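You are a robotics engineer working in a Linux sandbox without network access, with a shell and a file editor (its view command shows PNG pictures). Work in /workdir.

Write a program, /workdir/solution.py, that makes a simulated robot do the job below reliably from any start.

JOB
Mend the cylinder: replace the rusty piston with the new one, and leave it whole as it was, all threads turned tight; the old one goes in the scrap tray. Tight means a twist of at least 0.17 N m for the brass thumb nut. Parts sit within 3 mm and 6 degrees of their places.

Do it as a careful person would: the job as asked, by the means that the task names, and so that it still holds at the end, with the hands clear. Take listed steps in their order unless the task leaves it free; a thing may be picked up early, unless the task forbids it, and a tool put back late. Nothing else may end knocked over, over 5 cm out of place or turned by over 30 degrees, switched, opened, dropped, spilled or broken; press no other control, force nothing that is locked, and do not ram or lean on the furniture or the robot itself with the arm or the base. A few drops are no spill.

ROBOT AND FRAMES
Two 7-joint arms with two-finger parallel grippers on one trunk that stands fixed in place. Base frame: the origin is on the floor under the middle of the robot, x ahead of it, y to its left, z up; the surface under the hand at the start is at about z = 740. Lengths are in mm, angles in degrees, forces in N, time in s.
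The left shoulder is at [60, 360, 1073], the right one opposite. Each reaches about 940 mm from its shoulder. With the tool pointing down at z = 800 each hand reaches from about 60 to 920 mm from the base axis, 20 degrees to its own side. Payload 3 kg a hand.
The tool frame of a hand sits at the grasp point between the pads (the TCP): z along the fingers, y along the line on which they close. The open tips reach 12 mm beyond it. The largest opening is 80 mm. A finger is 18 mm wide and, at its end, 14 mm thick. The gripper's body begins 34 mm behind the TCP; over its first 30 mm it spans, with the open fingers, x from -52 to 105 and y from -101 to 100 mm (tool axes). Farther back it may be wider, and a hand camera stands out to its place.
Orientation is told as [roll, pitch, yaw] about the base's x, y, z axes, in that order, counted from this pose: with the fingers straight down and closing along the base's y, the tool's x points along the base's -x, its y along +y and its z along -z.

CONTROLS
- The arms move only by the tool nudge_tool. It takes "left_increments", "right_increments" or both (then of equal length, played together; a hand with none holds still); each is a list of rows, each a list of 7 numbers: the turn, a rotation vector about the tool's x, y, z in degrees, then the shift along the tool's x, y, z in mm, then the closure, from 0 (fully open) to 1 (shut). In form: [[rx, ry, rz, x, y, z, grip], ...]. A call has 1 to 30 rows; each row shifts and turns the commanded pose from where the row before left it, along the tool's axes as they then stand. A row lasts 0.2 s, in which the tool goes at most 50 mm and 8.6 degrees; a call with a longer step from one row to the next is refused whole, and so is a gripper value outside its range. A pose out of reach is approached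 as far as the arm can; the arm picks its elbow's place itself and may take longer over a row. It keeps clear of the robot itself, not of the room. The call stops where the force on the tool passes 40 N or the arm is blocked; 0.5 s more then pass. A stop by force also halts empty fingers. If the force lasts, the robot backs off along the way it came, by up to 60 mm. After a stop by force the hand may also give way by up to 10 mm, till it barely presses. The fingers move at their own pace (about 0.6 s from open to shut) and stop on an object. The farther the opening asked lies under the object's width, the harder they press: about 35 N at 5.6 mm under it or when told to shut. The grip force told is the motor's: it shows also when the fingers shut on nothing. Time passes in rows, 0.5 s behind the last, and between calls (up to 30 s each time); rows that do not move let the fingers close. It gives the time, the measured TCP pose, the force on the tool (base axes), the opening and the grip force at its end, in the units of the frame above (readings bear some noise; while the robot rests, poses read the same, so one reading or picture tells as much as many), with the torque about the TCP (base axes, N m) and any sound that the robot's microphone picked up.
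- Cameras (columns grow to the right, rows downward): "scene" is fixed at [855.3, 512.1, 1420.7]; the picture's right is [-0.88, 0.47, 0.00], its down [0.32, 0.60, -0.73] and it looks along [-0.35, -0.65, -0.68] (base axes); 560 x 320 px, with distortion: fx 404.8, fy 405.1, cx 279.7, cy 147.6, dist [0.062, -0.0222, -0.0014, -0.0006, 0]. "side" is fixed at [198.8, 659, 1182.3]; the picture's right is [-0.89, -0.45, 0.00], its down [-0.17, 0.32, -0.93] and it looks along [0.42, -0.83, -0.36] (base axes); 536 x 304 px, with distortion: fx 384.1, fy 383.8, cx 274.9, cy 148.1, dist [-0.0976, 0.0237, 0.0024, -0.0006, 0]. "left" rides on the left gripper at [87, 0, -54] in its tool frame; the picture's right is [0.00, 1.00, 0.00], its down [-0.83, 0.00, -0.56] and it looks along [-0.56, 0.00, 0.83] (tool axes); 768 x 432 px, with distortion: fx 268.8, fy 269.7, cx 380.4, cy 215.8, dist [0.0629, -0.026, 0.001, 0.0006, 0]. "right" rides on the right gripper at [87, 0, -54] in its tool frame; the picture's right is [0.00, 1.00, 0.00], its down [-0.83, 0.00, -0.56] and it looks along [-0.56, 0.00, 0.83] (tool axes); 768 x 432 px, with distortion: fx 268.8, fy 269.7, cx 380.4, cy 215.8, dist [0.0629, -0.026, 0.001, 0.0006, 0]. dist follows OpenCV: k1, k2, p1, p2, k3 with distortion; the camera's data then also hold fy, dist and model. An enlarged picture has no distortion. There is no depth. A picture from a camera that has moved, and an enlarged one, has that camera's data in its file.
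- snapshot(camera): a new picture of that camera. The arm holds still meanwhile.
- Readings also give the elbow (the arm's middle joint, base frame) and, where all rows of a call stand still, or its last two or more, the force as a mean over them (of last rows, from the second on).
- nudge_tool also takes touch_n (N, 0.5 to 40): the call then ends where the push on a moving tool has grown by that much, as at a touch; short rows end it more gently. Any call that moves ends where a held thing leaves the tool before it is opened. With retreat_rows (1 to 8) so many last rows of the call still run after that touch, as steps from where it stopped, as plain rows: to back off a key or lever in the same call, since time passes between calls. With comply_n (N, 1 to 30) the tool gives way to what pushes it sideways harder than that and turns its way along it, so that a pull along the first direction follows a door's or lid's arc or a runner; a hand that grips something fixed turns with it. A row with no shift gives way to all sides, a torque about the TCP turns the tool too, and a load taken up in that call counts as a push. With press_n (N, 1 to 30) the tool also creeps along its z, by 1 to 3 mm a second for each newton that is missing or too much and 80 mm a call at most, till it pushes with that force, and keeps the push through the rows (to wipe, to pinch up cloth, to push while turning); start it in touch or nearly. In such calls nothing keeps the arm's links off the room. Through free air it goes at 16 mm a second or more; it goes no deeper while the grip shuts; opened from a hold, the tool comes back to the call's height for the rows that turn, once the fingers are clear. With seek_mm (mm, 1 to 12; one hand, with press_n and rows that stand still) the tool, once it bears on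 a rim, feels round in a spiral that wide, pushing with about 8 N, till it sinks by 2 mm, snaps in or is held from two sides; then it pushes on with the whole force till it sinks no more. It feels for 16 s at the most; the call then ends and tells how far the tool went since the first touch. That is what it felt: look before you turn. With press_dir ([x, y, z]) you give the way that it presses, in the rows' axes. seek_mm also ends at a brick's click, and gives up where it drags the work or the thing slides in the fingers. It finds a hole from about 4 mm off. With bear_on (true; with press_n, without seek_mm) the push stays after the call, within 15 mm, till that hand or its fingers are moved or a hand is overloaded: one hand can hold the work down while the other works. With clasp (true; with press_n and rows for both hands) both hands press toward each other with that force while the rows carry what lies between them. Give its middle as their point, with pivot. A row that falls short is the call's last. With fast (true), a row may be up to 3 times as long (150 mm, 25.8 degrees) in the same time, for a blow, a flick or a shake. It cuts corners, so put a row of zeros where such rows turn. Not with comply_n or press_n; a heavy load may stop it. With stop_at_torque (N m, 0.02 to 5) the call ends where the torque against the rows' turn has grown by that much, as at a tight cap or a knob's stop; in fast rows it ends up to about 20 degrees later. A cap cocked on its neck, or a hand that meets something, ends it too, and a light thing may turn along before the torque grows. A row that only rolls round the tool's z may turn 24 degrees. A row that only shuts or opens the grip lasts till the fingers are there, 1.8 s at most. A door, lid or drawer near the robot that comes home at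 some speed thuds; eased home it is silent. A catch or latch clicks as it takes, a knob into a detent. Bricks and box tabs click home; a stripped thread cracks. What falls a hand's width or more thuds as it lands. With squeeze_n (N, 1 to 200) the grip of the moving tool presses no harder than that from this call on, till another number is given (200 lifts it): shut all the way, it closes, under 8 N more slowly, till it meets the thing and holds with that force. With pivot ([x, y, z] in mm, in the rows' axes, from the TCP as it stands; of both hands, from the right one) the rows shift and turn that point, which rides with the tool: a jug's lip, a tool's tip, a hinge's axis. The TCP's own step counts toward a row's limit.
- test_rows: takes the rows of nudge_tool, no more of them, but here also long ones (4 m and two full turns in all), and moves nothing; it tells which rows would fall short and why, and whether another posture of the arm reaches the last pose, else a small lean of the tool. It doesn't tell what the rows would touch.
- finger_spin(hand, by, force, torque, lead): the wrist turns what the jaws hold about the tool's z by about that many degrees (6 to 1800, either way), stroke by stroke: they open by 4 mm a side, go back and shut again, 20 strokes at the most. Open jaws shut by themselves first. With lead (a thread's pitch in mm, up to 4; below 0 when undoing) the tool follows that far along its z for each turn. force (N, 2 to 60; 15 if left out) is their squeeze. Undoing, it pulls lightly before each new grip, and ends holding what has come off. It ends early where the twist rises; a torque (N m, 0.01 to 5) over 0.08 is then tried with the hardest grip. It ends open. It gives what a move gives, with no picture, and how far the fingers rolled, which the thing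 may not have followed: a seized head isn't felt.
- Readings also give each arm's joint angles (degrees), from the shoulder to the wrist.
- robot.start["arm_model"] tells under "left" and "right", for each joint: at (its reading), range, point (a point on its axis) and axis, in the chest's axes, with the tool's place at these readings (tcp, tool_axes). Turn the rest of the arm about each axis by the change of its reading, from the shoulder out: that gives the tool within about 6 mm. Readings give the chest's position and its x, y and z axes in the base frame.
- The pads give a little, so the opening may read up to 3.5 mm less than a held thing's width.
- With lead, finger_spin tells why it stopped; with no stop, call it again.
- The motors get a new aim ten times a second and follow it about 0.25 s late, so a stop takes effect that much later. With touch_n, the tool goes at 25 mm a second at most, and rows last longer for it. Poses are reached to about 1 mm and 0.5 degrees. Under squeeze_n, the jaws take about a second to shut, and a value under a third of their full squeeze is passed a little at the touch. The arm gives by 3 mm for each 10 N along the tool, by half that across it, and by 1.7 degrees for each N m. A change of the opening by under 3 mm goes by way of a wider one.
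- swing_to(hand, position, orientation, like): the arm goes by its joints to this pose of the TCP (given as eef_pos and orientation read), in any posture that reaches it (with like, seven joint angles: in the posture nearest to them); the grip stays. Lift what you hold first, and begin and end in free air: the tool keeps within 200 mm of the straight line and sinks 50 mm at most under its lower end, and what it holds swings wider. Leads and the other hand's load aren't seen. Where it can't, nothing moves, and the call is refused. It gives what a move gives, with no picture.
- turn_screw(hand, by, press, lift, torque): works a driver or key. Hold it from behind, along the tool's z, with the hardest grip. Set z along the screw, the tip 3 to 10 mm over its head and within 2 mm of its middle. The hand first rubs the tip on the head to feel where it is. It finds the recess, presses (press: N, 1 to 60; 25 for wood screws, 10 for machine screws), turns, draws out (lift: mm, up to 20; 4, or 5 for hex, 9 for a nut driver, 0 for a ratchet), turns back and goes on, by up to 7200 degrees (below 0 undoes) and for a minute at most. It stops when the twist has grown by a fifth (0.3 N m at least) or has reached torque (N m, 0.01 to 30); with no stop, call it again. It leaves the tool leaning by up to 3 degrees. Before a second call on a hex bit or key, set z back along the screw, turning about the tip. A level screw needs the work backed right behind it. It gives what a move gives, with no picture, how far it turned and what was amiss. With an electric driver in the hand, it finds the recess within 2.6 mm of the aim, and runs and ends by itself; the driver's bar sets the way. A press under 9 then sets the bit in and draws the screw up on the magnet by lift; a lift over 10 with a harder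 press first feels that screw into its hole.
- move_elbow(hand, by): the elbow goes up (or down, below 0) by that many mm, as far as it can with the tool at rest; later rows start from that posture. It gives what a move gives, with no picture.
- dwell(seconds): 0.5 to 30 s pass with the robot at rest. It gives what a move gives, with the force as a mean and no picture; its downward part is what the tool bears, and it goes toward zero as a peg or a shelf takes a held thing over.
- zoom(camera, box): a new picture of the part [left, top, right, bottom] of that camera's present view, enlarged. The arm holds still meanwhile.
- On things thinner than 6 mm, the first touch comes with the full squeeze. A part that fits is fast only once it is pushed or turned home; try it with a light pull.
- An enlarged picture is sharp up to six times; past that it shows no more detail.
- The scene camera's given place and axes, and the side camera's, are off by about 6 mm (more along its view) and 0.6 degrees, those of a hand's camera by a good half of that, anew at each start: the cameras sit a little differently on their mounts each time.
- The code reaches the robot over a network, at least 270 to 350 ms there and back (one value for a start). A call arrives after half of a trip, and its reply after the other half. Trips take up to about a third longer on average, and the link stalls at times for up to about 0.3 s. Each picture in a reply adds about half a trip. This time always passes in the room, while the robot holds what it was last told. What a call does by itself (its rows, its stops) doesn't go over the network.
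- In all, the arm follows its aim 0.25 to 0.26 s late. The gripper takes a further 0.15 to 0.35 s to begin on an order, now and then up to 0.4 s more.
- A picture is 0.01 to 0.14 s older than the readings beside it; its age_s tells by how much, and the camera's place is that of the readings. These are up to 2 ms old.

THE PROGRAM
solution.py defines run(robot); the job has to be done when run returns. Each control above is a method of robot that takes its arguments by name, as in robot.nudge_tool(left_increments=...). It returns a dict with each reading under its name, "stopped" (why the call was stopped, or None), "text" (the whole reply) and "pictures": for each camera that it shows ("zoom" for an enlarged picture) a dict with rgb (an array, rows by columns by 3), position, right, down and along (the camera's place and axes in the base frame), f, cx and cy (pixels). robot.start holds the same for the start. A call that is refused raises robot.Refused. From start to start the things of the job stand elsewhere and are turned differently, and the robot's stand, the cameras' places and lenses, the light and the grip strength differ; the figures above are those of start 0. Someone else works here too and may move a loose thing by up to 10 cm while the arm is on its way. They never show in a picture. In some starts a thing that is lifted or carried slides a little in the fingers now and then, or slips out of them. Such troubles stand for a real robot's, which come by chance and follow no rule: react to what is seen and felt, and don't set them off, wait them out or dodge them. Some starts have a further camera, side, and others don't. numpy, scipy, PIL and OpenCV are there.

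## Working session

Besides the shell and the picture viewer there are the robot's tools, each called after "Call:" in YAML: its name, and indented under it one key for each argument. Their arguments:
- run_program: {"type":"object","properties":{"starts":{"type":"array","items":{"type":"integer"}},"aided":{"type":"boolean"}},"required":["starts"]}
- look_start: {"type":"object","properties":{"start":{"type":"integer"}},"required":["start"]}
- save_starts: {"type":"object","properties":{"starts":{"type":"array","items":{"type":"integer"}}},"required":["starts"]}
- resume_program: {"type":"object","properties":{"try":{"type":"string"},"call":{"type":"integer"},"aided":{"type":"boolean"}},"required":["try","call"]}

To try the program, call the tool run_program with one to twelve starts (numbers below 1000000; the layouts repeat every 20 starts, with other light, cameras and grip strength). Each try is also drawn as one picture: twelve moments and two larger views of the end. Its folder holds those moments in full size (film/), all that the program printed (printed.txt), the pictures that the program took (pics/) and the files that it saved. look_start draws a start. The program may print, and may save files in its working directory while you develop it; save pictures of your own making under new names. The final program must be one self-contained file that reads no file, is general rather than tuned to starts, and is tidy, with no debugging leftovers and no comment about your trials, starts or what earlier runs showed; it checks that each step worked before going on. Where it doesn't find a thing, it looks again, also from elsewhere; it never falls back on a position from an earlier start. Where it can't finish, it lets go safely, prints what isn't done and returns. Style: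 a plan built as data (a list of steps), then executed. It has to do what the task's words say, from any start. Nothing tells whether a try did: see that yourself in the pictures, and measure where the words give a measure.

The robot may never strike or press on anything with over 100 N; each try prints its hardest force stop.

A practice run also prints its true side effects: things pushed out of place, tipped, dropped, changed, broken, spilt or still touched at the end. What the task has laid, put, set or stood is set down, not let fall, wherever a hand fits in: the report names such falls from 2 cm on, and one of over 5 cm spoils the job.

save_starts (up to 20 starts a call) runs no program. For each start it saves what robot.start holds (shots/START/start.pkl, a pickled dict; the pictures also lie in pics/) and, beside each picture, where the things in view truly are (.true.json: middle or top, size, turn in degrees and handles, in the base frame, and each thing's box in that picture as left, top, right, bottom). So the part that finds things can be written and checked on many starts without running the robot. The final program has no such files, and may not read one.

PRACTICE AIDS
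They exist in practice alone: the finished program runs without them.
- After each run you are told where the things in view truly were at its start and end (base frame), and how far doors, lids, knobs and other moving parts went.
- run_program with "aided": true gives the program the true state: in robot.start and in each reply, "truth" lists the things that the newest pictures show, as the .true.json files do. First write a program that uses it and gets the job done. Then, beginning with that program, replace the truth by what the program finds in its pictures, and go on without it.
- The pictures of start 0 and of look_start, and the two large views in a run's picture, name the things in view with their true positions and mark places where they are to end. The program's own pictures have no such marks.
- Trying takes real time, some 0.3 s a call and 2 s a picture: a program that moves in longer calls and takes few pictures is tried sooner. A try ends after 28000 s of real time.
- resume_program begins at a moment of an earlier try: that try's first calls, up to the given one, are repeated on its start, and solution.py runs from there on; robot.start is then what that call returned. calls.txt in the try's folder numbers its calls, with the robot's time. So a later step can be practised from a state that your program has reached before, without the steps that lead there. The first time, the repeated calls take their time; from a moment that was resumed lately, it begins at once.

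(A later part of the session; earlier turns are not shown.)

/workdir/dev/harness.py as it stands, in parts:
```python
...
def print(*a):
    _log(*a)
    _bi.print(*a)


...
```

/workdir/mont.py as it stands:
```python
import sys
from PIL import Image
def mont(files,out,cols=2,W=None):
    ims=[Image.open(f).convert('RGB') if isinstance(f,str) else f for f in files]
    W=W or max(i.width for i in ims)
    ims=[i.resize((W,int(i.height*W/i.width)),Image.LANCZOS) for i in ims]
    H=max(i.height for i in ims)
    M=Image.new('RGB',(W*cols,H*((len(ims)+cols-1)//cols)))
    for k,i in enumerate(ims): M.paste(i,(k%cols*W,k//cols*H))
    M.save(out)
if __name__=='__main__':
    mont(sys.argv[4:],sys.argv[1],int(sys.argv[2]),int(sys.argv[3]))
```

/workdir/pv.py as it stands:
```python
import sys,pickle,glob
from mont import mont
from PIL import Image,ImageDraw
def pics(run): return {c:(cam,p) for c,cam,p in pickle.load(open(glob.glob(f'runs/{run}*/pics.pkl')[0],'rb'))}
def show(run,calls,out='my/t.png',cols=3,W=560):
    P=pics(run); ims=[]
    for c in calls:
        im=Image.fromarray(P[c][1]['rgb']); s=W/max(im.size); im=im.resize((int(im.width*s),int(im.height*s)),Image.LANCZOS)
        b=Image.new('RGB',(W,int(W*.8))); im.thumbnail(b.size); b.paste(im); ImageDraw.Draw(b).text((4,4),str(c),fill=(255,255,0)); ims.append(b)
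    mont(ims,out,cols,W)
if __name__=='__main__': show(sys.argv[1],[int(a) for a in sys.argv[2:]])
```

```bash
cd /workdir; awk '/slipped/{f=1} f' runs/012_start25/log.txt | cut -c1-200 | head -32; grep -B4 "slipped" runs/012_start{25,32,39}/log.txt | cut -c1-220; python3 - <<'E'
import pv
P=pv.pics('012_start25'); ks=sorted(P); print(ks)
E
```

```text
Setback while trying to take off the first nut: the first nut slipped out of the fingers.
  #73 t195.2 r n1  p[560.9, 1.2, 912.3] o[0.1, -0.3, -159.0] F[-0.18, -0.05, 0.08] Tz0.04 op10.1 j7 -132.5
  #74 t201.3 r n26  p[435.8, 11.9, 1009.8] o[0.0, -0.3, -4.0] F[-1.0, -0.9, 0.5] Tz-0.02 op10.1 j7 50.4
  #75 snapshot {'camera': 'right'}
     TRUTH brass thumb nut (513.0, -29.0, 775.0) 0 143.0
     candidates: first nut  
  #76 t204.9 r n11  p[529.0, -120.2, 1009.8] o[0.3, 0.1, 75.9] F[-0.1, 0.4, 0.5] Tz-0.04 op10.1 j7 -48.2
  #77 snapshot {'camera': 'right'}
     candidates: first nut [515. -27. 780.] 
  #78 t208.7 r n12  p[478.6, -17.1, 909.4] o[0.0, -0.2, -14.5] F[-0.5, -0.1, -0.8] Tz0.01 op10.1 j7 66.5
  #79 zoom {'camera': 'right', 'box': [340, 175, 426, 256]}
  #80 t211.4 r n7  p[483.1, -49.9, 909.6] o[0.3, 0.2, 36.9] F[-0.2, 0.3, 0.3] Tz-0.03 op10.1 j7 14.1
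  #81 zoom {'camera': 'right', 'box': [339, 178, 424, 258]}
  #82 t214.2 r n7  p[512.8, -65.2, 911.3] o[0.0, 0.2, 86.0] F[0.7, 1.4, 0.1] Tz0.0 op10.1 j7 -31.8
  #83 zoom {'camera': 'right', 'box': [342, 176, 427, 256]}
     fit_outline: brass n2 [513.29 -28.86 768.  ] yaw 0.00 tilt 0.0 miss 0.11 d [-0.14 -0.01  0.29] 
     measure: brass n2 [513.29 -28.86 768.  ] yaw 0.00 tilt 0.0 axis [0. 0. 1.] 
     settle: first nut fitted False proud 0.0 [513.29 -28.86 766.5 ] yaw 0.00 tilt 0.0 
  #84 t217.1 r n7  p[444.3, -64.2, 1010.3] o[-0.3, -0.2, 37.1] F[0.2, 0.3, 0.6] Tz0.01 op10.1 j7 -14.2
  #85 snapshot {'camera': 'right'}
     fit_plate: 80.0 [544.26  12.01 752.  ] yaw 120.88 tilt 0.0 d [-0.18 -0.44] 0.21 
     take_in: first nut [513. -29. 766.]; scrap tray [ 621. -275.  752.]; new piston [702. -29. 752.] 
     pick: first nut -> mat: None (9.3s)
Setback while trying to take off the first nut: no hand can get at the first nut.
  #86 t229.1 r n6  p[387.2, -19.3, 1009.7] o[0.3, 0.1, -3.7] F[1.0, 0.1, 0.6] Tz0.05 op10.1 j7 24.8
  #87 snapshot {'camera': 'right'}
     candidates: first nut  
  #88 t232.7 r n11  p[483.3, -150.8, 1009.5] o[0.2, -0.2, 76.8] F[-0.3, 0.2, 1.0] Tz-0.02 op10.1 j7 -60.6
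  #89 snapshot {'camera': 'right'}
     candidates: first nut [514. -29. 777.] 
  #90 t236.5 r n12  p[477.6, -20.2, 907.5] o[-0.4, -0.2, -14.5] F[1.0, -0.9, -0.2] Tz-0.02 op10.1 j7 69.4
  #91 zoom {'camera': 'right', 'box': [343, 174, 428, 255]}
runs/012_start25/log.txt-     TRUTH rusty piston (544.0, 12.0, 833.0) 0 -59.0
runs/012_start25/log.txt-     fit_outline: brass n1 [567.19 -24.94 869.41] yaw -137.50 tilt 0.3 miss 0.05 d [ 0.04 -0.1   1.05] 
runs/012_start25/log.txt-     see_grip: [-0.04  0.1  13.95] vs grip [-0.  0. 15.] turn [0.   0.09 0.  ] 
runs/012_start25/log.txt-  #72 t193.4 r n29  p[560.5, 2.3, 912.5] o[0.1, -0.3, -159.0] F[0.4, 0.2, 1.0] Tz0.0 op0.2 j7 -132.5 STOP stopped in row 7 (right hand): the held thing left the tool
runs/012_start25/log.txt:Setback while trying to take off the first nut: the first nut slipped out of the fingers.
--
runs/012_start32/log.txt-     fit_outline: brass n1 [682.91  34.4  870.12] yaw 71.76 tilt 0.2 miss 0.06 d [-0.03  0.03  0.83] 
runs/012_start32/log.txt-     see_grip: [-0.02  0.04 14.17] vs grip [-0.  0. 15.] turn [-0.   0.1 -0. ] 
runs/012_start32/log.txt-  #71 t195.2 l n15  p[580.5, -68.9, 823.5] o[-0.1, 0.3, -0.1] F[-0.5, -0.5, 0.0] Tz-0.01 op0.0 j7 33.3 STOP stopped in row 15 (left hand): the held thing left the tool
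runs/012_start32/log.txt-     TEXT time: 195.2 | left joints allow a turn about the tool's z of: [270.0, -110.0] | heard: thud | stopped in row 15 (left hand): the held thing left the tool; the commanded pose is now the 
runs/012_start32/log.txt:Setback while trying to take off the first nut: the first nut slipped out of the fingers.
--
runs/012_start32/log.txt-     TRUTH brass thumb nut (540.0, -31.0, 764.0) 0 -84.0
runs/012_start32/log.txt-     fit_outline: brass n1 [541.11 -30.9  756.61] yaw -0.58 tilt 0.2 miss 0.05 d [-0.03 -0.06 -0.18] 
runs/012_start32/log.txt-     see_grip: [-0.22 -0.06 15.48] vs grip [-0.25  0.   15.3 ] turn [ 0.    0.12 -0.  ] 
runs/012_start32/log.txt-  #257 t627.5 l n16  p[541.3, -30.3, 913.1] o[0.1, -0.3, -0.6] F[0.4, -0.5, 0.1] Tz0.0 op0.0 j7 34.5 STOP stopped in row 7 (left hand): the held thing left the tool
runs/012_start32/log.txt:Setback while trying to screw on the second nut: the second nut slipped out of the fingers.
--
runs/012_start39/log.txt-     TRUTH brass thumb nut (580.0, 30.0, 766.0) 0 -174.0
runs/012_start39/log.txt-     fit_outline: brass n1 [580.62  30.28 758.19] yaw 30.33 tilt 0.0 miss 0.06 d [-0.15  0.12  0.04] 
runs/012_start39/log.txt-     see_grip: [ 0.37  0.18 14.86] vs grip [ 0.3  0.  14.9] turn [0.   0.12 0.  ] 
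runs/012_start39/log.txt-  #231 t609.6 r n27  p[577.8, 21.6, 913.2] o[0.4, -0.2, 36.2] F[0.0, 0.8, 0.5] Tz0.04 op0.1 j7 -27.2 STOP stopped in row 8 (right hand): the held thing left the tool
runs/012_start39/log.txt:Setback while trying to screw on the first nut: the first nut slipped out of the fingers.
[3, 5, 7, 9, 11, 13, 15, 18, 20, 22, 24, 26, 28, 31, 33, 35, 37, 39, 41, 44, 71, 75, 77, 79, 81, 83, 85, 87, 89, 91, 93, 95, 97, 99, 101, 103, 105, 107, 109, 111, 113, 115, 117, 119, 121, 123, 125, 127, 129, 131, 133, 135, 137, 139, 141, 143, 145, 147, 149, 151, 153, 155, 157]
```

```bash
cd /workdir; grep -h -E "^STEP (9|1[0-4])|turn:|leave_nut|40 N|CRACK|TEXT" runs/012_start26/log.txt | awk '/^STEP 9/{f=1} f' | cut -c1-150 | sed 's/     turn: //' | tr '\n' '|' | sed 's/STEP/\nSTEP/g; s/proud //g; s/twist //g'; echo; grep -h "STOP" runs/012_start26/log.txt | grep -v -E "TOUCH|torque grew" | cut -c1-400; for s in 27 32 39; do echo; echo == $s; grep -h -E "^STEP (9|1[0-4])|turn:|leave_nut" runs/012_start$s/log.txt | awk '/^STEP 11/{f=1} f' | cut -c1-150 | sed 's/     turn: //' | tr '\n' '|' | sed 's/STEP/\nSTEP/g; s/proud //g; s/twist //g'; done
```

```text
STEP 9 at call 188: screw on the first nut|     TEXT time: 491.6 | left joints allow a turn about the tool's z of: [300.0, -60.0] | the left tool went since the first touch: [-0.6, -0.1, 0.1] ||289.0  5.28 0.05 |288.6  4.48 -0.04 |289.4  3.67 0.04 |289.8  2.87 0.02 |289.5  2.06 0.01 |290.1  1.26 -0.04 |288.5  0.46 0.00 |114.4  0.14 0.00 |     leave_nut: first nut seen 0.41 reckoned 0.14 |
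STEP 10 at call 223: screw on the second nut|293.8  5.26 0.03 |288.7  4.46 -0.02 |288.7  3.66 -0.03 |288.7  2.86 0.01 |288.2  2.06 0.01 |289.9  1.25 -0.02 |288.8  0.45 0.03 |112.9  0.14 0.00 |     leave_nut: second nut seen 0.13 reckoned 0.14 |
STEP 11 at call 262: draw the cover down flat|78.7 STOPPED -0.08 -0.08 |-25.2  -0.01 0.05 |     leave_nut: first nut seen 0.31 reckoned -0.01 |43.1 STOPPED 0.02 -0.08 |     leave_nut: second nut seen -0.28 reckoned 0.02 |
STEP 12 at call 279: tighten the first nut|1.6  -0.02 0.08 |1.9  -0.02 0.07 |2.0  -0.03 0.14 |1.9  -0.03 0.11 |2.3  -0.04 0.10 |1.8  -0.04 0.07 |2.2  -0.05 0.12 |1.9  -0.05 0.14 |1.9  -0.06 0.15 |2.2  -0.07 0.03 |1.8  -0.07 0.14 |2.1  -0.08 0.17 |1.8  -0.08 0.15 |2.0  -0.09 0.13 |2.1  -0.09 0.08 |2.0  -0.10 0.09 |1.9  -0.10 0.21 |2.1  -0.11 0.28 |1.8  -0.11 0.22 |2.1  -0.12 0.21 |1.8  -0.13 0.25 |2.1  -0.13 0.34 |     leave_nut: first nut seen 0.10 reckoned -0.13 |
STEP 13 at call 308: tighten the second nut|1.5  0.01 0.13 |1.9  0.01 0.18 |2.5  0.00 0.28 |1.7  -0.00 0.14 |2.3  -0.01 0.12 |2.1  -0.02 0.16 |2.0  -0.02 0.10 |2.1  -0.03 -0.02 |1.8  -0.03 0.13 |1.8  -0.04 0.17 |1.7  -0.04 0.15 |2.4  -0.05 0.20 |1.7  -0.05 0.19 |2.0  -0.06 0.34 |2.0  -0.07 0.34 |     leave_nut: second nut seen 0.15 reckoned -0.07 |
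STEP 14 at call 329: take the hands away|
  #186 t453.1 l n3 {'press_n': 8.0, 'seek_mm': 4.0, 'press_dir': [np.float64(0.003490651415223732), np.float64(-0.001745317732760636), np.float64(0.9999923845803573)]} p[540.3, 240.7, 848.5] o[-0.1, 0.0, -99.7] F[-0.73, 0.4, 4.02] Tz0.04 op49.7 j7 -50.3 STOP stopped in row 3 (left hand): the force on the tool passed its limit at 40 N (the readings are from after the stop)
  #204 t491.6 l n3 {'press_n': 8.0, 'seek_mm': 4.0, 'press_dir': [np.float64(-0.0), np.float64(-0.0), np.float64(1.0)]} p[533.5, 197.6, 868.9] o[-0.6, -0.2, 80.6] F[-1.09, 1.86, 6.95] Tz-0.02 op24.2 j7 61.4 STOP stopped in row 3 (left hand): it sank and bears again, or is held from two sides
     turn: 78.7 STOPPED proud -0.08 twist -0.08 
     turn: 43.1 STOPPED proud 0.02 twist -0.08 

== 27

STEP 11 at call 272: draw the cover down flat|69.5 STOPPED -0.05 -0.07 |-25.1  0.01 0.05 |     leave_nut: first nut seen 0.36 reckoned 0.01 |51.7 STOPPED -0.01 -0.03 |     leave_nut: second nut seen -0.63 reckoned -0.01 |
STEP 12 at call 288: tighten the first nut|1.9  0.01 0.08 |1.9  0.00 0.02 |2.1  -0.00 0.15 |1.7  -0.01 0.20 |2.0  -0.01 0.09 |1.9  -0.02 0.17 |2.0  -0.02 0.18 |1.9  -0.03 0.09 |2.0  -0.03 0.16 |2.3  -0.04 0.09 |2.2  -0.05 0.05 |1.8  -0.05 -0.02 |2.1  -0.06 0.13 |1.7  -0.06 0.16 |1.8  -0.07 0.14 |2.0  -0.07 0.18 |2.0  -0.08 0.26 |2.0  -0.08 0.29 |     leave_nut: first nut seen -0.29 reckoned -0.08 |
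STEP 13 at call 313: tighten the second nut|1.8  -0.01 0.26 |2.1  -0.02 0.14 |1.8  -0.02 0.18 |2.0  -0.03 0.33 |2.1  -0.03 0.21 |1.7  -0.04 0.18 |2.2  -0.04 0.32 |1.9  -0.05 0.34 |     leave_nut: second nut seen -0.17 reckoned -0.05 |
STEP 14 at call 329: take the hands away|
== 32

STEP 11 at call 343: draw the cover down flat|73.8 STOPPED -0.07 -0.07 |-25.2  0.00 0.05 |     leave_nut: first nut seen 0.62 reckoned 0.00 |49.6 STOPPED -0.00 -0.08 |     leave_nut: second nut seen 0.96 reckoned -0.00 |
STEP 12 at call 360: tighten the first nut|1.9  -0.00 0.08 |1.9  -0.01 0.09 |2.0  -0.01 0.09 |1.9  -0.02 0.05 |2.0  -0.02 0.11 |2.0  -0.03 0.19 |2.2  -0.04 0.25 |1.9  -0.04 0.12 |1.9  -0.05 0.11 |2.1  -0.05 0.24 |2.0  -0.06 0.25 |1.8  -0.06 0.16 |2.1  -0.07 0.10 |2.2  -0.07 0.13 |2.0  -0.08 0.14 |2.1  -0.09 0.14 |1.9  -0.09 0.08 |2.2  -0.10 0.08 |1.9  -0.10 0.00 |1.9  -0.11 0.08 |1.9  -0.11 0.24 |1.8  -0.12 0.26 |1.9  -0.12 0.22 |2.0  -0.13 0.24 |2.3  -0.14 0.32 |     leave_nut: first nut seen 0.48 reckoned -0.14 |
STEP 13 at call 391: tighten the second nut|1.9  -0.01 0.06 |2.2  -0.01 0.03 |1.8  -0.02 0.02 |1.9  -0.02 0.05 |2.0  -0.03 0.16 |1.8  -0.03 0.28 |1.9  -0.04 0.22 |2.1  -0.04 0.32 |1.8  -0.05 0.21 |2.0  -0.05 0.28 |2.3  -0.06 0.30 |     leave_nut: second nut seen 0.73 reckoned -0.06 |
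STEP 14 at call 408: take the hands away|
== 39

STEP 11 at call 344: draw the cover down flat|61.7 STOPPED -0.03 -0.07 |-25.2  0.04 0.05 |     leave_nut: first nut seen 0.55 reckoned 0.04 |54.4 STOPPED -0.01 -0.03 |     leave_nut: second nut seen 0.92 reckoned -0.01 |
STEP 12 at call 359: tighten the first nut|2.1  0.03 0.12 |2.0  0.02 0.17 |2.1  0.02 0.09 |1.8  0.01 0.06 |2.1  0.01 0.12 |1.9  0.00 0.14 |2.0  -0.00 0.22 |1.7  -0.01 0.22 |2.1  -0.01 0.24 |2.0  -0.02 0.27 |2.1  -0.02 0.24 |2.0  -0.03 0.30 |     leave_nut: first nut seen 0.30 reckoned -0.03 |
STEP 13 at call 377: tighten the second nut|2.0  -0.02 0.04 |2.2  -0.03 -0.06 |1.6  -0.03 0.08 |1.8  -0.04 0.17 |2.0  -0.04 0.23 |2.1  -0.05 0.19 |1.9  -0.05 0.24 |2.0  -0.06 0.21 |2.1  -0.06 0.21 |1.8  -0.07 0.26 |2.3  -0.08 0.32 |     leave_nut: second nut seen -0.06 reckoned -0.08 |
STEP 14 at call 394: take the hands away|
```

```bash
cd /workdir && wc -l src/*.py && cat src/p1.py
```

```text
  209 src/p1.py
  334 src/p2.py
  198 src/p3.py
  298 src/p4.py
  536 src/p5.py
 1575 total
"""Mend the demonstration cylinder: swap its rusty piston for the new one.

The hand cameras are calibrated on the thumb nuts, every part is looked at
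just before it is gripped or fitted, and every step checks its own result.
Lengths are in mm, angles in degrees; a pose is a 4 x 4 matrix in the base frame.
"""
from dataclasses import dataclass
from itertools import product

import cv2
import numpy as np
from scipy.ndimage import map_coordinates
from scipy.optimize import least_squares
from scipy.spatial import KDTree
from scipy.spatial.transform import Rotation


class Setback(Exception):
    """A step did not work out and may be tried again."""


# ---------------------------------------------------------------- geometry

def frame(shift=(0, 0, 0), turn=(0, 0, 0)):
    """The pose with this position and this rotation vector."""
    pose = np.eye(4)
    pose[:3, :3] = cv2.Rodrigues(np.radians(np.array(turn, float)))[0]
    pose[:3, 3] = shift
    return pose


def upright(position, yaw=0.0):
    return frame(position, (0, 0, yaw))


def raised(pose, by):
    return frame((0, 0, by)) @ pose


def inverse(pose):
    return np.linalg.inv(pose)


def apply(pose, points):
    return np.asarray(points, float) @ pose[:3, :3].T + pose[:3, 3]


def turn_of(pose):
    return np.degrees(Rotation.from_matrix(pose[:3, :3]).as_rotvec())


def yaw_of(pose):
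    return np.degrees(np.arctan2(pose[1, 0] - pose[0, 1], pose[0, 0] + pose[1, 1]))


def tilt_of(pose):
    return np.degrees(np.arccos(min(1.0, max(-1.0, pose[2, 2]))))


def apart(one, other):
    return np.linalg.norm(one[:3, 3] - other[:3, 3])


def turned(one, other):
    return np.linalg.norm(turn_of(inverse(one) @ other))


def nearest_angle(angle, to, period=360.0):
    return angle + period * round((to - angle) / period)


FINGERS_DOWN = np.diag([-1.0, 1.0, -1.0, 1.0])
TURNS = np.array([frame(turn=(0, 0, yaw)) for yaw in range(0, 360, 15)])


def tool_pose(position, yaw, lean=0.0):
    """The tool pointing down; a positive lean swings the fingers away from the camera."""
    return upright(position, yaw) @ frame(turn=(0, -lean, 0)) @ FINGERS_DOWN


def tool_yaw(tool):
    return yaw_of(tool @ FINGERS_DOWN)


def lean_of(tool):
    return 180 - tilt_of(tool)


def withdrawn(tool, by):
    return tool @ frame((0, 0, -by))


COMPASS = np.array([[np.cos(a), np.sin(a)] for a in np.radians(np.arange(0, 360, 5))])


def lathe(*profile, every=1):
    """Points on a round body with these (radius, height) circles."""
    ring = COMPASS[::every]
    return np.concatenate([np.c_[r * ring, np.full(len(ring), z)] for r, z in profile])


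def slab(half_x, half_y, heights, corner=0.0):
    """Points on a box with rounded upright edges."""
    ring = np.sign(COMPASS + 1e-9) * [half_x - corner, half_y - corner] + corner * COMPASS
    return np.concatenate([np.c_[ring, np.full(len(ring), z)] for z in heights])


def lattice(low, high, spacing=9.0):
    """Points all through the box between two corners."""
    return np.array(list(product(*(np.linspace(a, b, int(np.ceil((b - a) / spacing)) + 1) for a, b in zip(low, high)))))


def sheet(half_x, half_y, height):
    return lattice((-half_x, -half_y, height), (half_x, half_y, height))


# ---------------------------------------------------------------- the things of the job

@dataclass(frozen=True)
class Hold:
    """A place on a thing for the pads."""
    centre: tuple
    width: float
    opening: float      # of the jaws on their way to it
    short: float = 0.0  # the TCP stops this far short of the centre

    def grip(self, yaw, lean):
        """The thing's pose in the frame of a tool that holds it here."""
        return inverse(withdrawn(tool_pose(self.centre, yaw, lean), self.short))


@dataclass(frozen=True, eq=False)
class Kind:
    """A sort of thing; its origin is the middle of its foot."""
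    colour: str
    hull: np.ndarray        # its coloured patch stays inside the outline of these points
    core: np.ndarray        # and covers the outline of these
    skin: np.ndarray        # points all over it, for a hand to miss
    holds: tuple = ()       # the first is the one for fitting it
    leans: tuple = (0,)     # at which it may be gripped for that
    is_round: bool = True

    @property
    def middle(self):
        return (self.hull.min(0) + self.hull.max(0)) / 2


TABLE_LEVEL = 740.0
MAT_LEVEL = TABLE_LEVEL + 12.0
LEAFLET_GAP, LEAFLET_SLOPE, LEAFLET_TOP = 20.0, np.radians(26), 1005.0  # it leans back from behind the mat
TRAY_HALF, TRAY_FLOOR = np.array([80.0, 60.0]), 4.0
BASE_PLATE = (80.0, 60.0, 14.5)     # half x, half y and height of the bare metal faces
COVER_PLATE = (58.0, 25.0, 20.0)
STUD_OFFSET = 44.0                  # from the bore's axis, along the cylinder's x
PISTON_SEAT, COVER_SEAT, NUT_SEAT = 34.0, 76.0, 96.0
BARREL_TOP, STUD_TOP, ROD_TOP = 82.0, 107.0, 128.0
THREAD_LENGTH, THREAD_PITCH = 6.08, 1.0

CYLINDER_SKIN = np.concatenate([sheet(*BASE_PLATE), sheet(58, 25, PISTON_SEAT), sheet(8, 45, PISTON_SEAT),
                                lathe((25.0, BARREL_TOP), every=4),
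                                *(lathe((3.0, STUD_TOP), every=18) + (side * STUD_OFFSET, 0, 0) for side in (-1, 1))])

NUT_RIM = ((11.8, 15.0), (12.4, 14.2))
NUT = Kind("brass", lathe(*NUT_RIM, (12.4, 3.5)), lathe(*NUT_RIM),
           lathe((7.0, 0.0), (12.4, 3.5), (12.4, 15.0), (4.0, 15.0), every=6),
           tuple(Hold((0, 0, 9.25), 24.4, 33.0, short) for short in (5.75, 8.5)))

BUSH_RIM = ((11.0, 26.0), (11.6, 25.2))
COVER = Kind("brass", lathe(*BUSH_RIM, (11.6, 20.0)), lathe(*BUSH_RIM),
             np.r_[sheet(*COVER_PLATE), sheet(*COVER_PLATE[:2], 6.0), lathe((19.5, 0.0), (11.6, 26.0), every=6)],
             tuple(Hold((x, 0, 13.0), 49.6, 68.0, 8.0) for x in (0, 27, -27)), is_round=False)

PISTON_HEAD = ((18.8, 0.0), (19.5, 0.8), (19.5, 16.2), (18.8, 17.0))
PISTON_ROD = tuple((6.0, z) for z in range(24, 95, 10))
PISTON_BODY = (lathe((19.5, 0.0), (19.5, 17.0), (12.0, 17.0), *PISTON_ROD, every=6),
               (Hold((0, 0, 72.0), 11.4, 34.0), Hold((0, 0, 39.0), 11.4, 30.0, 2.5),
                *(Hold((0, 0, 8.5), 38.6, 58.0, short) for short in (1.0, 6.0))),
               (0, 12, 24, -12))
NEW_PISTON = Kind("blue", lathe(*PISTON_HEAD), lathe(*PISTON_HEAD), *PISTON_BODY)
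RUSTY_PISTON = Kind("rust", lathe(*PISTON_HEAD, (6.0, 80.0)), lathe(*PISTON_HEAD, (6.0, 80.0)), *PISTON_BODY)

TRAY_SHELL = np.r_[slab(*TRAY_HALF - 3, (0,), 10), slab(*TRAY_HALF, (30,), 10)]
TRAY = Kind("red", TRAY_SHELL, TRAY_SHELL,
            np.r_[sheet(*TRAY_HALF, TRAY_FLOOR), [p for p in sheet(*TRAY_HALF, 30) if (abs(p[:2]) == TRAY_HALF).any()]],
            is_round=False)


@dataclass(eq=False)
class Thing:
    name: str
    kind: Kind
    seat: np.ndarray = None     # its place in the cylinder's frame
    entry: float = 0.0          # how far over that place it first meets the cylinder
    fitted: bool = False        # whether it is on the cylinder
    proud: float = 0.0          # how far over its place it then sits
    pose: np.ndarray = None     # where it was last seen while loose
    sure: bool = False          # whether that pose was measured from close by


@dataclass(eq=False)
class Load:
    """One way to have a thing in the fingers."""
    thing: Thing
    hold: Hold
    grip: np.ndarray            # the thing's pose in the tool's frame
    exact: bool = False         # whether that is known well enough to fit the thing
    seen: np.ndarray = None     # the same pose as the camera last made it out
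```

```bash
cd /workdir && cat src/p2.py
```

```text
# ---------------------------------------------------------------- pictures

MAT_COLOUR = np.array([0.67, 1.0, 0.97])


@dataclass
class Patch:
    """A connected area of one colour, in undistorted picture coordinates at unit distance."""
    edge: np.ndarray
    middle: np.ndarray
    area: float


def middle_and_area(outline):
    """Of an outline given in thousandths."""
    moments = cv2.moments(outline)
    area = max(moments["m00"], 1e-9)
    return np.array([moments["m10"], moments["m01"]]) / area / 1000, area / 1e6


def white_balance(picture, otherwise):
    """The gains that give the mat its own colour in this camera."""
    pixels = picture["rgb"].reshape(-1, 3).astype(float)
    r, g, b = pixels.T
    on_mat = (g - r > 0.1 * (g + r + 10)) & (abs(b - g) < 0.15 * (b + g + 10)) & (g > 30)
    if on_mat.mean() < 0.05:
        return otherwise
    seen = np.median(pixels[on_mat], axis=0)
    return MAT_COLOUR * seen[1] / seen


def camera_pose(picture):
    pose = frame(picture["position"])
    axes = np.array([picture["right"], picture["down"], picture["along"]]).T
    pose[:3, :3] = Rotation.from_matrix(axes).as_matrix()
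    return pose


class Lens:
    def __init__(self, picture):
        self.focal = np.array([picture["f"], picture.get("fy", picture["f"])], float)
        self.centre = np.array([picture["cx"], picture["cy"]], float)
        self.bend = np.array(picture.get("dist", np.zeros(5)), float)
        self.size = np.array(picture["rgb"].shape[1::-1])

    def pixels(self, points):
        """Where points, given in the camera's frame, show; far outside if they do not."""
        x, y = (points[..., i] / np.maximum(points[..., 2], 1e-3) for i in (0, 1))
        k1, k2, p1, p2, k3 = self.bend
        shrink = np.minimum(1.0, 2.0 / np.maximum(np.hypot(x, y), 1e-9))
        x, y = x * shrink, y * shrink
        rr = x * x + y * y
        radial = 1 + rr * (k1 + rr * (k2 + rr * k3))
        bent = np.stack([x * radial + 2 * p1 * x * y + p2 * (rr + 2 * x * x),
                         y * radial + 2 * p2 * x * y + p1 * (rr + 2 * y * y)], axis=-1)
        return bent / shrink[..., None] * self.focal + self.centre

    def rays(self, pixels):
        bent = (np.asarray(pixels, float) - self.centre) / self.focal
        return cv2.undistortPoints(bent.reshape(-1, 1, 2), np.eye(3), self.bend).reshape(-1, 2)


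class View:
    """A picture, reduced to two colour contrasts, with the pose of its camera."""

    def __init__(self, picture, gains, correction=np.eye(4)):
        self.lens = Lens(picture)
        self.given = camera_pose(picture)
        self.pose = self.given @ correction
        r, g, b = cv2.split(cv2.GaussianBlur((picture["rgb"] * gains).astype(np.float32), (0, 0), 0.7))
        self.warm = (r - g) / (r + g + 10)
        self.yellow = (g - b) / (g + b + 10)
        self.light = g

    def mask(self, colour):
        warm, yellow = self.warm, self.yellow
        return {
            "mat": lambda: (warm < -0.11) & (abs(yellow) < 0.1),
            "metal": lambda: (abs(warm + 0.01) < 0.07) & (abs(yellow) < 0.1),
            "brass": lambda: (yellow > 0.31) & (warm > -0.12) & (warm < 0.22),
            "blue": lambda: (yellow < -0.13) & (warm < -0.08),
            "red": lambda: warm > 0.33,
            "rust": lambda: (warm > 0.11) & (warm < 0.36) & (yellow > 0.04) & (yellow < 0.3) & (yellow < 1.4 * warm),
        }[colour]().astype(np.uint8)

    def sample(self, image, points, outside=np.nan):
        """The values of an image of this view at points in the room."""
        pixels = self.lens.pixels(apply(inverse(self.pose), points))
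        return map_coordinates(image.astype(np.float32), [pixels[..., 1], pixels[..., 0]], order=1, cval=outside)

    def at_height(self, ray, height):
        direction = self.pose[:3, :3] @ [*ray, 1.0]
        return self.pose[:3, 3] + direction * (height - self.pose[2, 3]) / min(direction[2], -1e-3)

    def flattened(self, points):
        """Points in the room as undistorted picture coordinates."""
        local = apply(inverse(self.pose), points)
        return local[:, :2] / np.maximum(local[:, 2:], 1e-3)

    def patches(self, colour, near, but=()):
        """The patches of a colour, outside the outlines of the point sets `but`.

        Gaps and specks of 2 mm at the point `near` are smoothed away.
        """
        scale = self.lens.focal[0] / max(apply(inverse(self.pose), near)[2], 60.0)
        brush = cv2.getStructuringElement(cv2.MORPH_ELLIPSE, (2 * int(1.2 * scale + 0.5) + 1,) * 2)
        mask = self.mask(colour)
        for points in but:
            pixels = self.lens.pixels(apply(inverse(self.pose), points))
            cv2.fillConvexPoly(mask, cv2.convexHull(np.clip(pixels, -1e4, 1e4).round().astype(np.int32)), 0)
        mask = cv2.morphologyEx(cv2.morphologyEx(mask, cv2.MORPH_CLOSE, brush), cv2.MORPH_OPEN, brush)
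        found = []
        for contour in cv2.findContours(mask, cv2.RETR_EXTERNAL, cv2.CHAIN_APPROX_NONE)[0]:
            if len(contour) < 12:
                continue
            hull = cv2.convexHull(contour)
            points = contour[::max(1, len(contour) // 150), 0].astype(float)
            inside = np.all((points > 1) & (points < self.lens.size - 2), axis=1)
            outer = np.array([cv2.pointPolygonTest(hull, tuple(p), True) < 1 + 0.4 * scale for p in points])
            if (inside & outer).sum() < 8:
                continue
            points = points[inside & outer]
            outward = points - hull[:, 0].mean(0)
            points += 0.5 * outward / np.maximum(np.linalg.norm(outward, axis=1, keepdims=True), 1)
            outline = self.lens.rays(hull[:, 0]).astype(np.float32) * 1000
            found.append(Patch(self.lens.rays(points), *middle_and_area(outline)))
        return found

    def silhouette(self, points):
        """The outline of points in the room, in thousandths of undistorted picture coordinates."""
        return cv2.convexHull(self.flattened(points).astype(np.float32) * 1000)

    def match(self, patch, kind, pose):
        """How many mm a patch lies from where a thing would show, and what share of its area it has."""
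        middle, area = middle_and_area(self.silhouette(apply(pose, kind.hull)))
        depth = apply(inverse(self.pose) @ pose, kind.middle)[2]
        return np.linalg.norm(patch.middle - middle) * abs(depth), patch.area / area

    def patch_of(self, kind, pose, within, but=()):
        """The patch that shows a thing expected at this pose, or None."""
        matches = [(*self.match(patch, kind, pose), patch)
                   for patch in self.patches(kind.colour, apply(pose, kind.middle), but)]
        matches = [(distance, patch) for distance, share, patch in matches if distance < within and 0.4 < share < 2.2]
        return min(matches, key=lambda match: match[0])[1] if matches else None

    def sightings(self, kind, but):
        """Poses of all that could be this kind of thing standing on the mat, with their patches."""
        found = [(upright(self.at_height(patch.middle, MAT_LEVEL + kind.middle[2]) - kind.middle), patch)
                 for patch in self.patches(kind.colour, self.at_height((0, 0), MAT_LEVEL), but)]
        return [(pose, patch) for pose, patch in found if 0.45 < self.match(patch, kind, pose)[1] < 2.0]


def outline_miss(camera, edge, kind, pose):
    """By what angle, in radians, each ray of a patch's edge misses the outline of a thing."""
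    def beyond(points):
        local = apply(inverse(camera) @ pose, points)
        flat = local[:, :2] / np.maximum(local[:, 2:], 1.0)
        corners = flat[cv2.convexHull(flat.astype(np.float32), returnPoints=False)[:, 0]]
        normals = (np.roll(corners, -1, axis=0) - corners) @ [[0, -1], [1, 0]]
        normals /= np.linalg.norm(normals, axis=1, keepdims=True) + 1e-12
        return (edge @ normals.T - (corners * normals).sum(1)).max(1)
    return np.maximum(beyond(kind.hull), 0) + np.minimum(beyond(kind.core), 0)


def solve(misses, patches, spread, tolerance):
    """The values near zero that fit most misses to this tolerance, and the typical miss that is left.

    Errors along an edge hang together, so a patch counts as eight measurements.
    """
    def descend(start, scale):
        def residuals(values):
            miss = misses(values * spread)
            softened = np.sign(miss) * scale * np.sqrt(np.log1p((miss / scale) ** 2))
            return np.r_[softened * np.sqrt(8 * patches / len(miss)) / tolerance, values]
        return least_squares(residuals, start, ftol=1e-3, xtol=1e-4, max_nfev=25)

    zero = np.zeros(len(spread))
    best = min((descend(start, tolerance) for start in (zero, descend(zero, 30 * tolerance).x)), key=lambda fit: fit.cost)
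    return best.x * spread, np.percentile(abs(misses(best.x * spread)), 70)


def fit_outline(kind, seen, guess, spread, tolerance=0.3, axes=None):
    """Fit a pose to (view, patch) pairs; gives it and the typical miss in mm.

    `spread` says how far it may stray from the guess: three shifts and three turns
    in the frame `axes`, else in the thing's own about its middle; 0 holds one fast.
    """
    spread = np.array(spread, float)
    axes = guess @ frame(kind.middle) if axes is None else axes
    within = inverse(axes) @ guess
    ranges = [apart(view.pose, guess @ frame(kind.middle)) for view, _ in seen]

    def pose_at(values):
        change = np.zeros(6)
        change[spread > 0] = values
        return axes @ frame(change[:3], change[3:]) @ within

    def misses(values):
        return np.concatenate([distance * outline_miss(view.pose, patch.edge, kind, pose_at(values))
                               for (view, patch), distance in zip(seen, ranges)])

    values, miss = solve(misses, len(seen), spread[spread > 0], tolerance)
    return pose_at(values), miss


def fit_cameras(seen, cylinder):
    """Fit the cameras' mounting errors and the cylinder's pose to (camera, view, patch, nut) sightings."""
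    cameras = sorted({camera for camera, *_ in seen})

    def unpack(values):
        corrections = {camera: frame(v[:3], v[3:]) for camera, v in zip(cameras, values[3:].reshape(-1, 6))}
        return corrections, cylinder @ upright((*values[:2], 0), values[2])

    def misses(values):
        corrections, pose = unpack(values)
        return np.concatenate([apart(view.given, cylinder @ nut.seat)
                               * outline_miss(view.given @ corrections[camera], patch.edge[::3], NUT, pose @ nut.seat)
                               for camera, view, patch, nut in seen])

    values, miss = solve(misses, len(seen), np.array([15, 15, 3] + [4, 4, 4, 0.4, 0.4, 0.4] * len(cameras)), 0.2)
    return (*unpack(values), miss)


def crossing(seen):
    """The point nearest to the rays through the middles of (view, patch) pairs."""
    matrix, vector = np.zeros((3, 3)), np.zeros(3)
    for view, patch in seen:
        ray = view.pose[:3, :3] @ [*patch.middle, 1.0]
        across = np.eye(3) - np.outer(ray, ray) / (ray @ ray)
        matrix, vector = matrix + across, vector + across @ view.pose[:3, 3]
    return np.linalg.solve(matrix, vector)


def search_plate(view, plate, level, xs, ys):
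    """The likeliest pose of a bare metal rectangle on the mat, and its score from 0 to 1."""
    half_x, half_y, top = plate
    cell = xs[1] - xs[0]
    points = np.stack([*np.meshgrid(xs, ys, indexing="ij"), np.full((len(xs), len(ys)), level + top)], axis=-1)
    mat, metal = (view.sample(view.mask(colour), points, 0.0) for colour in ("mat", "metal"))
    count = int((np.hypot(half_x, half_y) + 12) / cell)
    u, v = np.meshgrid(*[np.arange(-count, count + 1) * cell] * 2, indexing="ij")
    best = (None, 0.0)
    for yaw in range(0, 180, 4):
        c, s = np.cos(np.radians(yaw)), np.sin(np.radians(yaw))
        out = np.maximum(abs(c * u + s * v) - half_x, abs(c * v - s * u) - half_y)
        inner, outer = ((ring / ring.sum()).astype(np.float32) for ring in ((out < 0) & (out > -10), (out > 0) & (out < 10)))
        score = (cv2.filter2D(metal - mat, -1, inner, borderType=cv2.BORDER_CONSTANT)
                 + cv2.filter2D(mat - metal, -1, outer, borderType=cv2.BORDER_CONSTANT)) / 2
        i, j = np.unravel_index(score.argmax(), score.shape)
        if score[i, j] > best[1]:
            best = (upright((xs[i], ys[j], level), yaw), float(score[i, j]))
    return best


def fit_plate(view, plate, guess, screen=None):
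    """Fit an upright pose to the edges where a metal rectangle meets the mat; None if too few show.

    Edges behind or right beside the outline of the points `screen` do not count.
    """
    *half, top = plate
    spots, normals = [], []
    for axis in (0, 1):
        along = np.arange(5 - half[1 - axis], half[1 - axis] - 4, 2.0)
        for sign in (-1, 1):
            spots += [np.roll([sign * half[axis], a], axis) for a in along]
            normals += [np.roll([sign, 0], axis)] * len(along)
    spots, normals = np.array(spots), np.array(normals, float)
    if screen is not None:
        outline = view.silhouette(screen)
        rays = view.flattened(apply(guess, np.c_[spots, np.full(len(spots), top)]))
        shown = [cv2.pointPolygonTest(outline, tuple(1000 * ray), True) < -35 for ray in rays]
        spots, normals = spots[shown], normals[shown]
    slopes = np.c_[normals, np.radians(spots[:, 0] * normals[:, 1] - spots[:, 1] * normals[:, 0]), np.ones(len(spots))]
    pose = guess
    for span in (9.0, 5.0, 3.5):
        lines = spots[:, None] + normals[:, None] * np.linspace(-span, span, 41)[:, None]
        warm = view.sample(view.warm, apply(pose, np.dstack([lines, np.full(lines.shape[:2], top)])))
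        inner, outer = warm[:, :5].mean(1), warm[:, -5:].mean(1)
        clear = np.isfinite(warm).all(1) & (abs(inner + 0.01) < 0.065) & (outer < -0.12)
        if clear.sum() < 20:
            return None
        share = (warm[clear] - outer[clear, None]) / (inner - outer)[clear, None]
        edge = span * (2 * np.clip((share - 0.3) / 0.4, 0, 1).mean(1) - 1)
        fit = least_squares(lambda v: np.r_[slopes[clear] @ v - edge, 3 * (v[3] - 0.3)], np.zeros(4),
                            loss="cauchy", f_scale=span / 12)
        pose = pose @ upright((*fit.x[:2], 0), fit.x[2])
    agreeing = abs(normals[clear][abs(fit.fun[:-1]) < 0.6]).sum(0)
    return pose if agreeing.min() >= 10 and agreeing.sum() >= 0.3 * len(spots) else None


def lying(middle, kind, yaw, tilt):
    """The pose of a thing whose middle is at a point and whose axis tilts toward a bearing."""
    return upright(middle, yaw) @ frame(turn=(0, tilt, 0)) @ frame(-kind.middle)


def with_level_y(pose, kind):
    """The same pose of a round thing, turned about its axis until its y axis is level."""
    return lying(apply(pose, kind.middle), kind, np.degrees(np.arctan2(pose[1, 2], pose[0, 2])), tilt_of(pose))


def measure(kind, seen, before):
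    """The pose of a thing that shows in several close views, however it lies; None if it is something else."""
    middle = crossing(seen)
    pose, miss = fit_outline(kind, seen, lying(middle, kind, 0, 0), (20, 20, 20, 0, 0, 0))
    if miss > 0.5:
        fits = [fit_outline(kind, seen, lying(middle, kind, yaw, tilt), (20, 20, 20, 60, 60, 0))
                for yaw in range(0, 360, 60) for tilt in (30, 80)]
        pose, miss = min(fits, key=lambda fit: fit[1])
        pose = with_level_y(pose, kind)
    if miss > 1.5:
        return None
    if kind is NEW_PISTON:
        def rod_shows(pose):
            rod = apply(pose, [(0, 0, z) for z in range(30, 90, 4)])
            return (rod[:, 2].min() > TABLE_LEVEL) + np.mean([view.sample(view.mask("metal"), rod, 0.0) for view, _ in seen])
        pose = max(pose, pose @ frame((0, 0, 17), (0, 180, 0)), key=rod_shows)
    if kind is COVER:
        pose = pose @ frame(turn=(0, 0, nearest_angle(cover_turn(seen, pose), yaw_of(before) - yaw_of(pose), 180)))
    return pose


def cover_turn(seen, pose):
    """By what angle about its bush the cover's long edges are turned from this pose."""
    half_x, half_y, top = COVER_PLATE
    edges = [(x, side * half_y, top) for side in (-1, 1) for x in np.arange(4 - half_x, half_x, 4)]
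    outward = np.sign(edges) * (0, 1.5, 0)

    def contrast(turn):
        inner, outer = (apply(pose @ frame(turn=(0, 0, turn)), edges + side * outward) for side in (-1, 1))
        return sum(np.minimum(abs(view.sample(image, inner, 0.0) - view.sample(image, outer, 0.0)), most).mean() / most
                   for view, _ in seen for image, most in ((view.warm, 0.12), (view.light, 25.0)))
    return max(np.arange(0, 180, 1.0), key=contrast)
```

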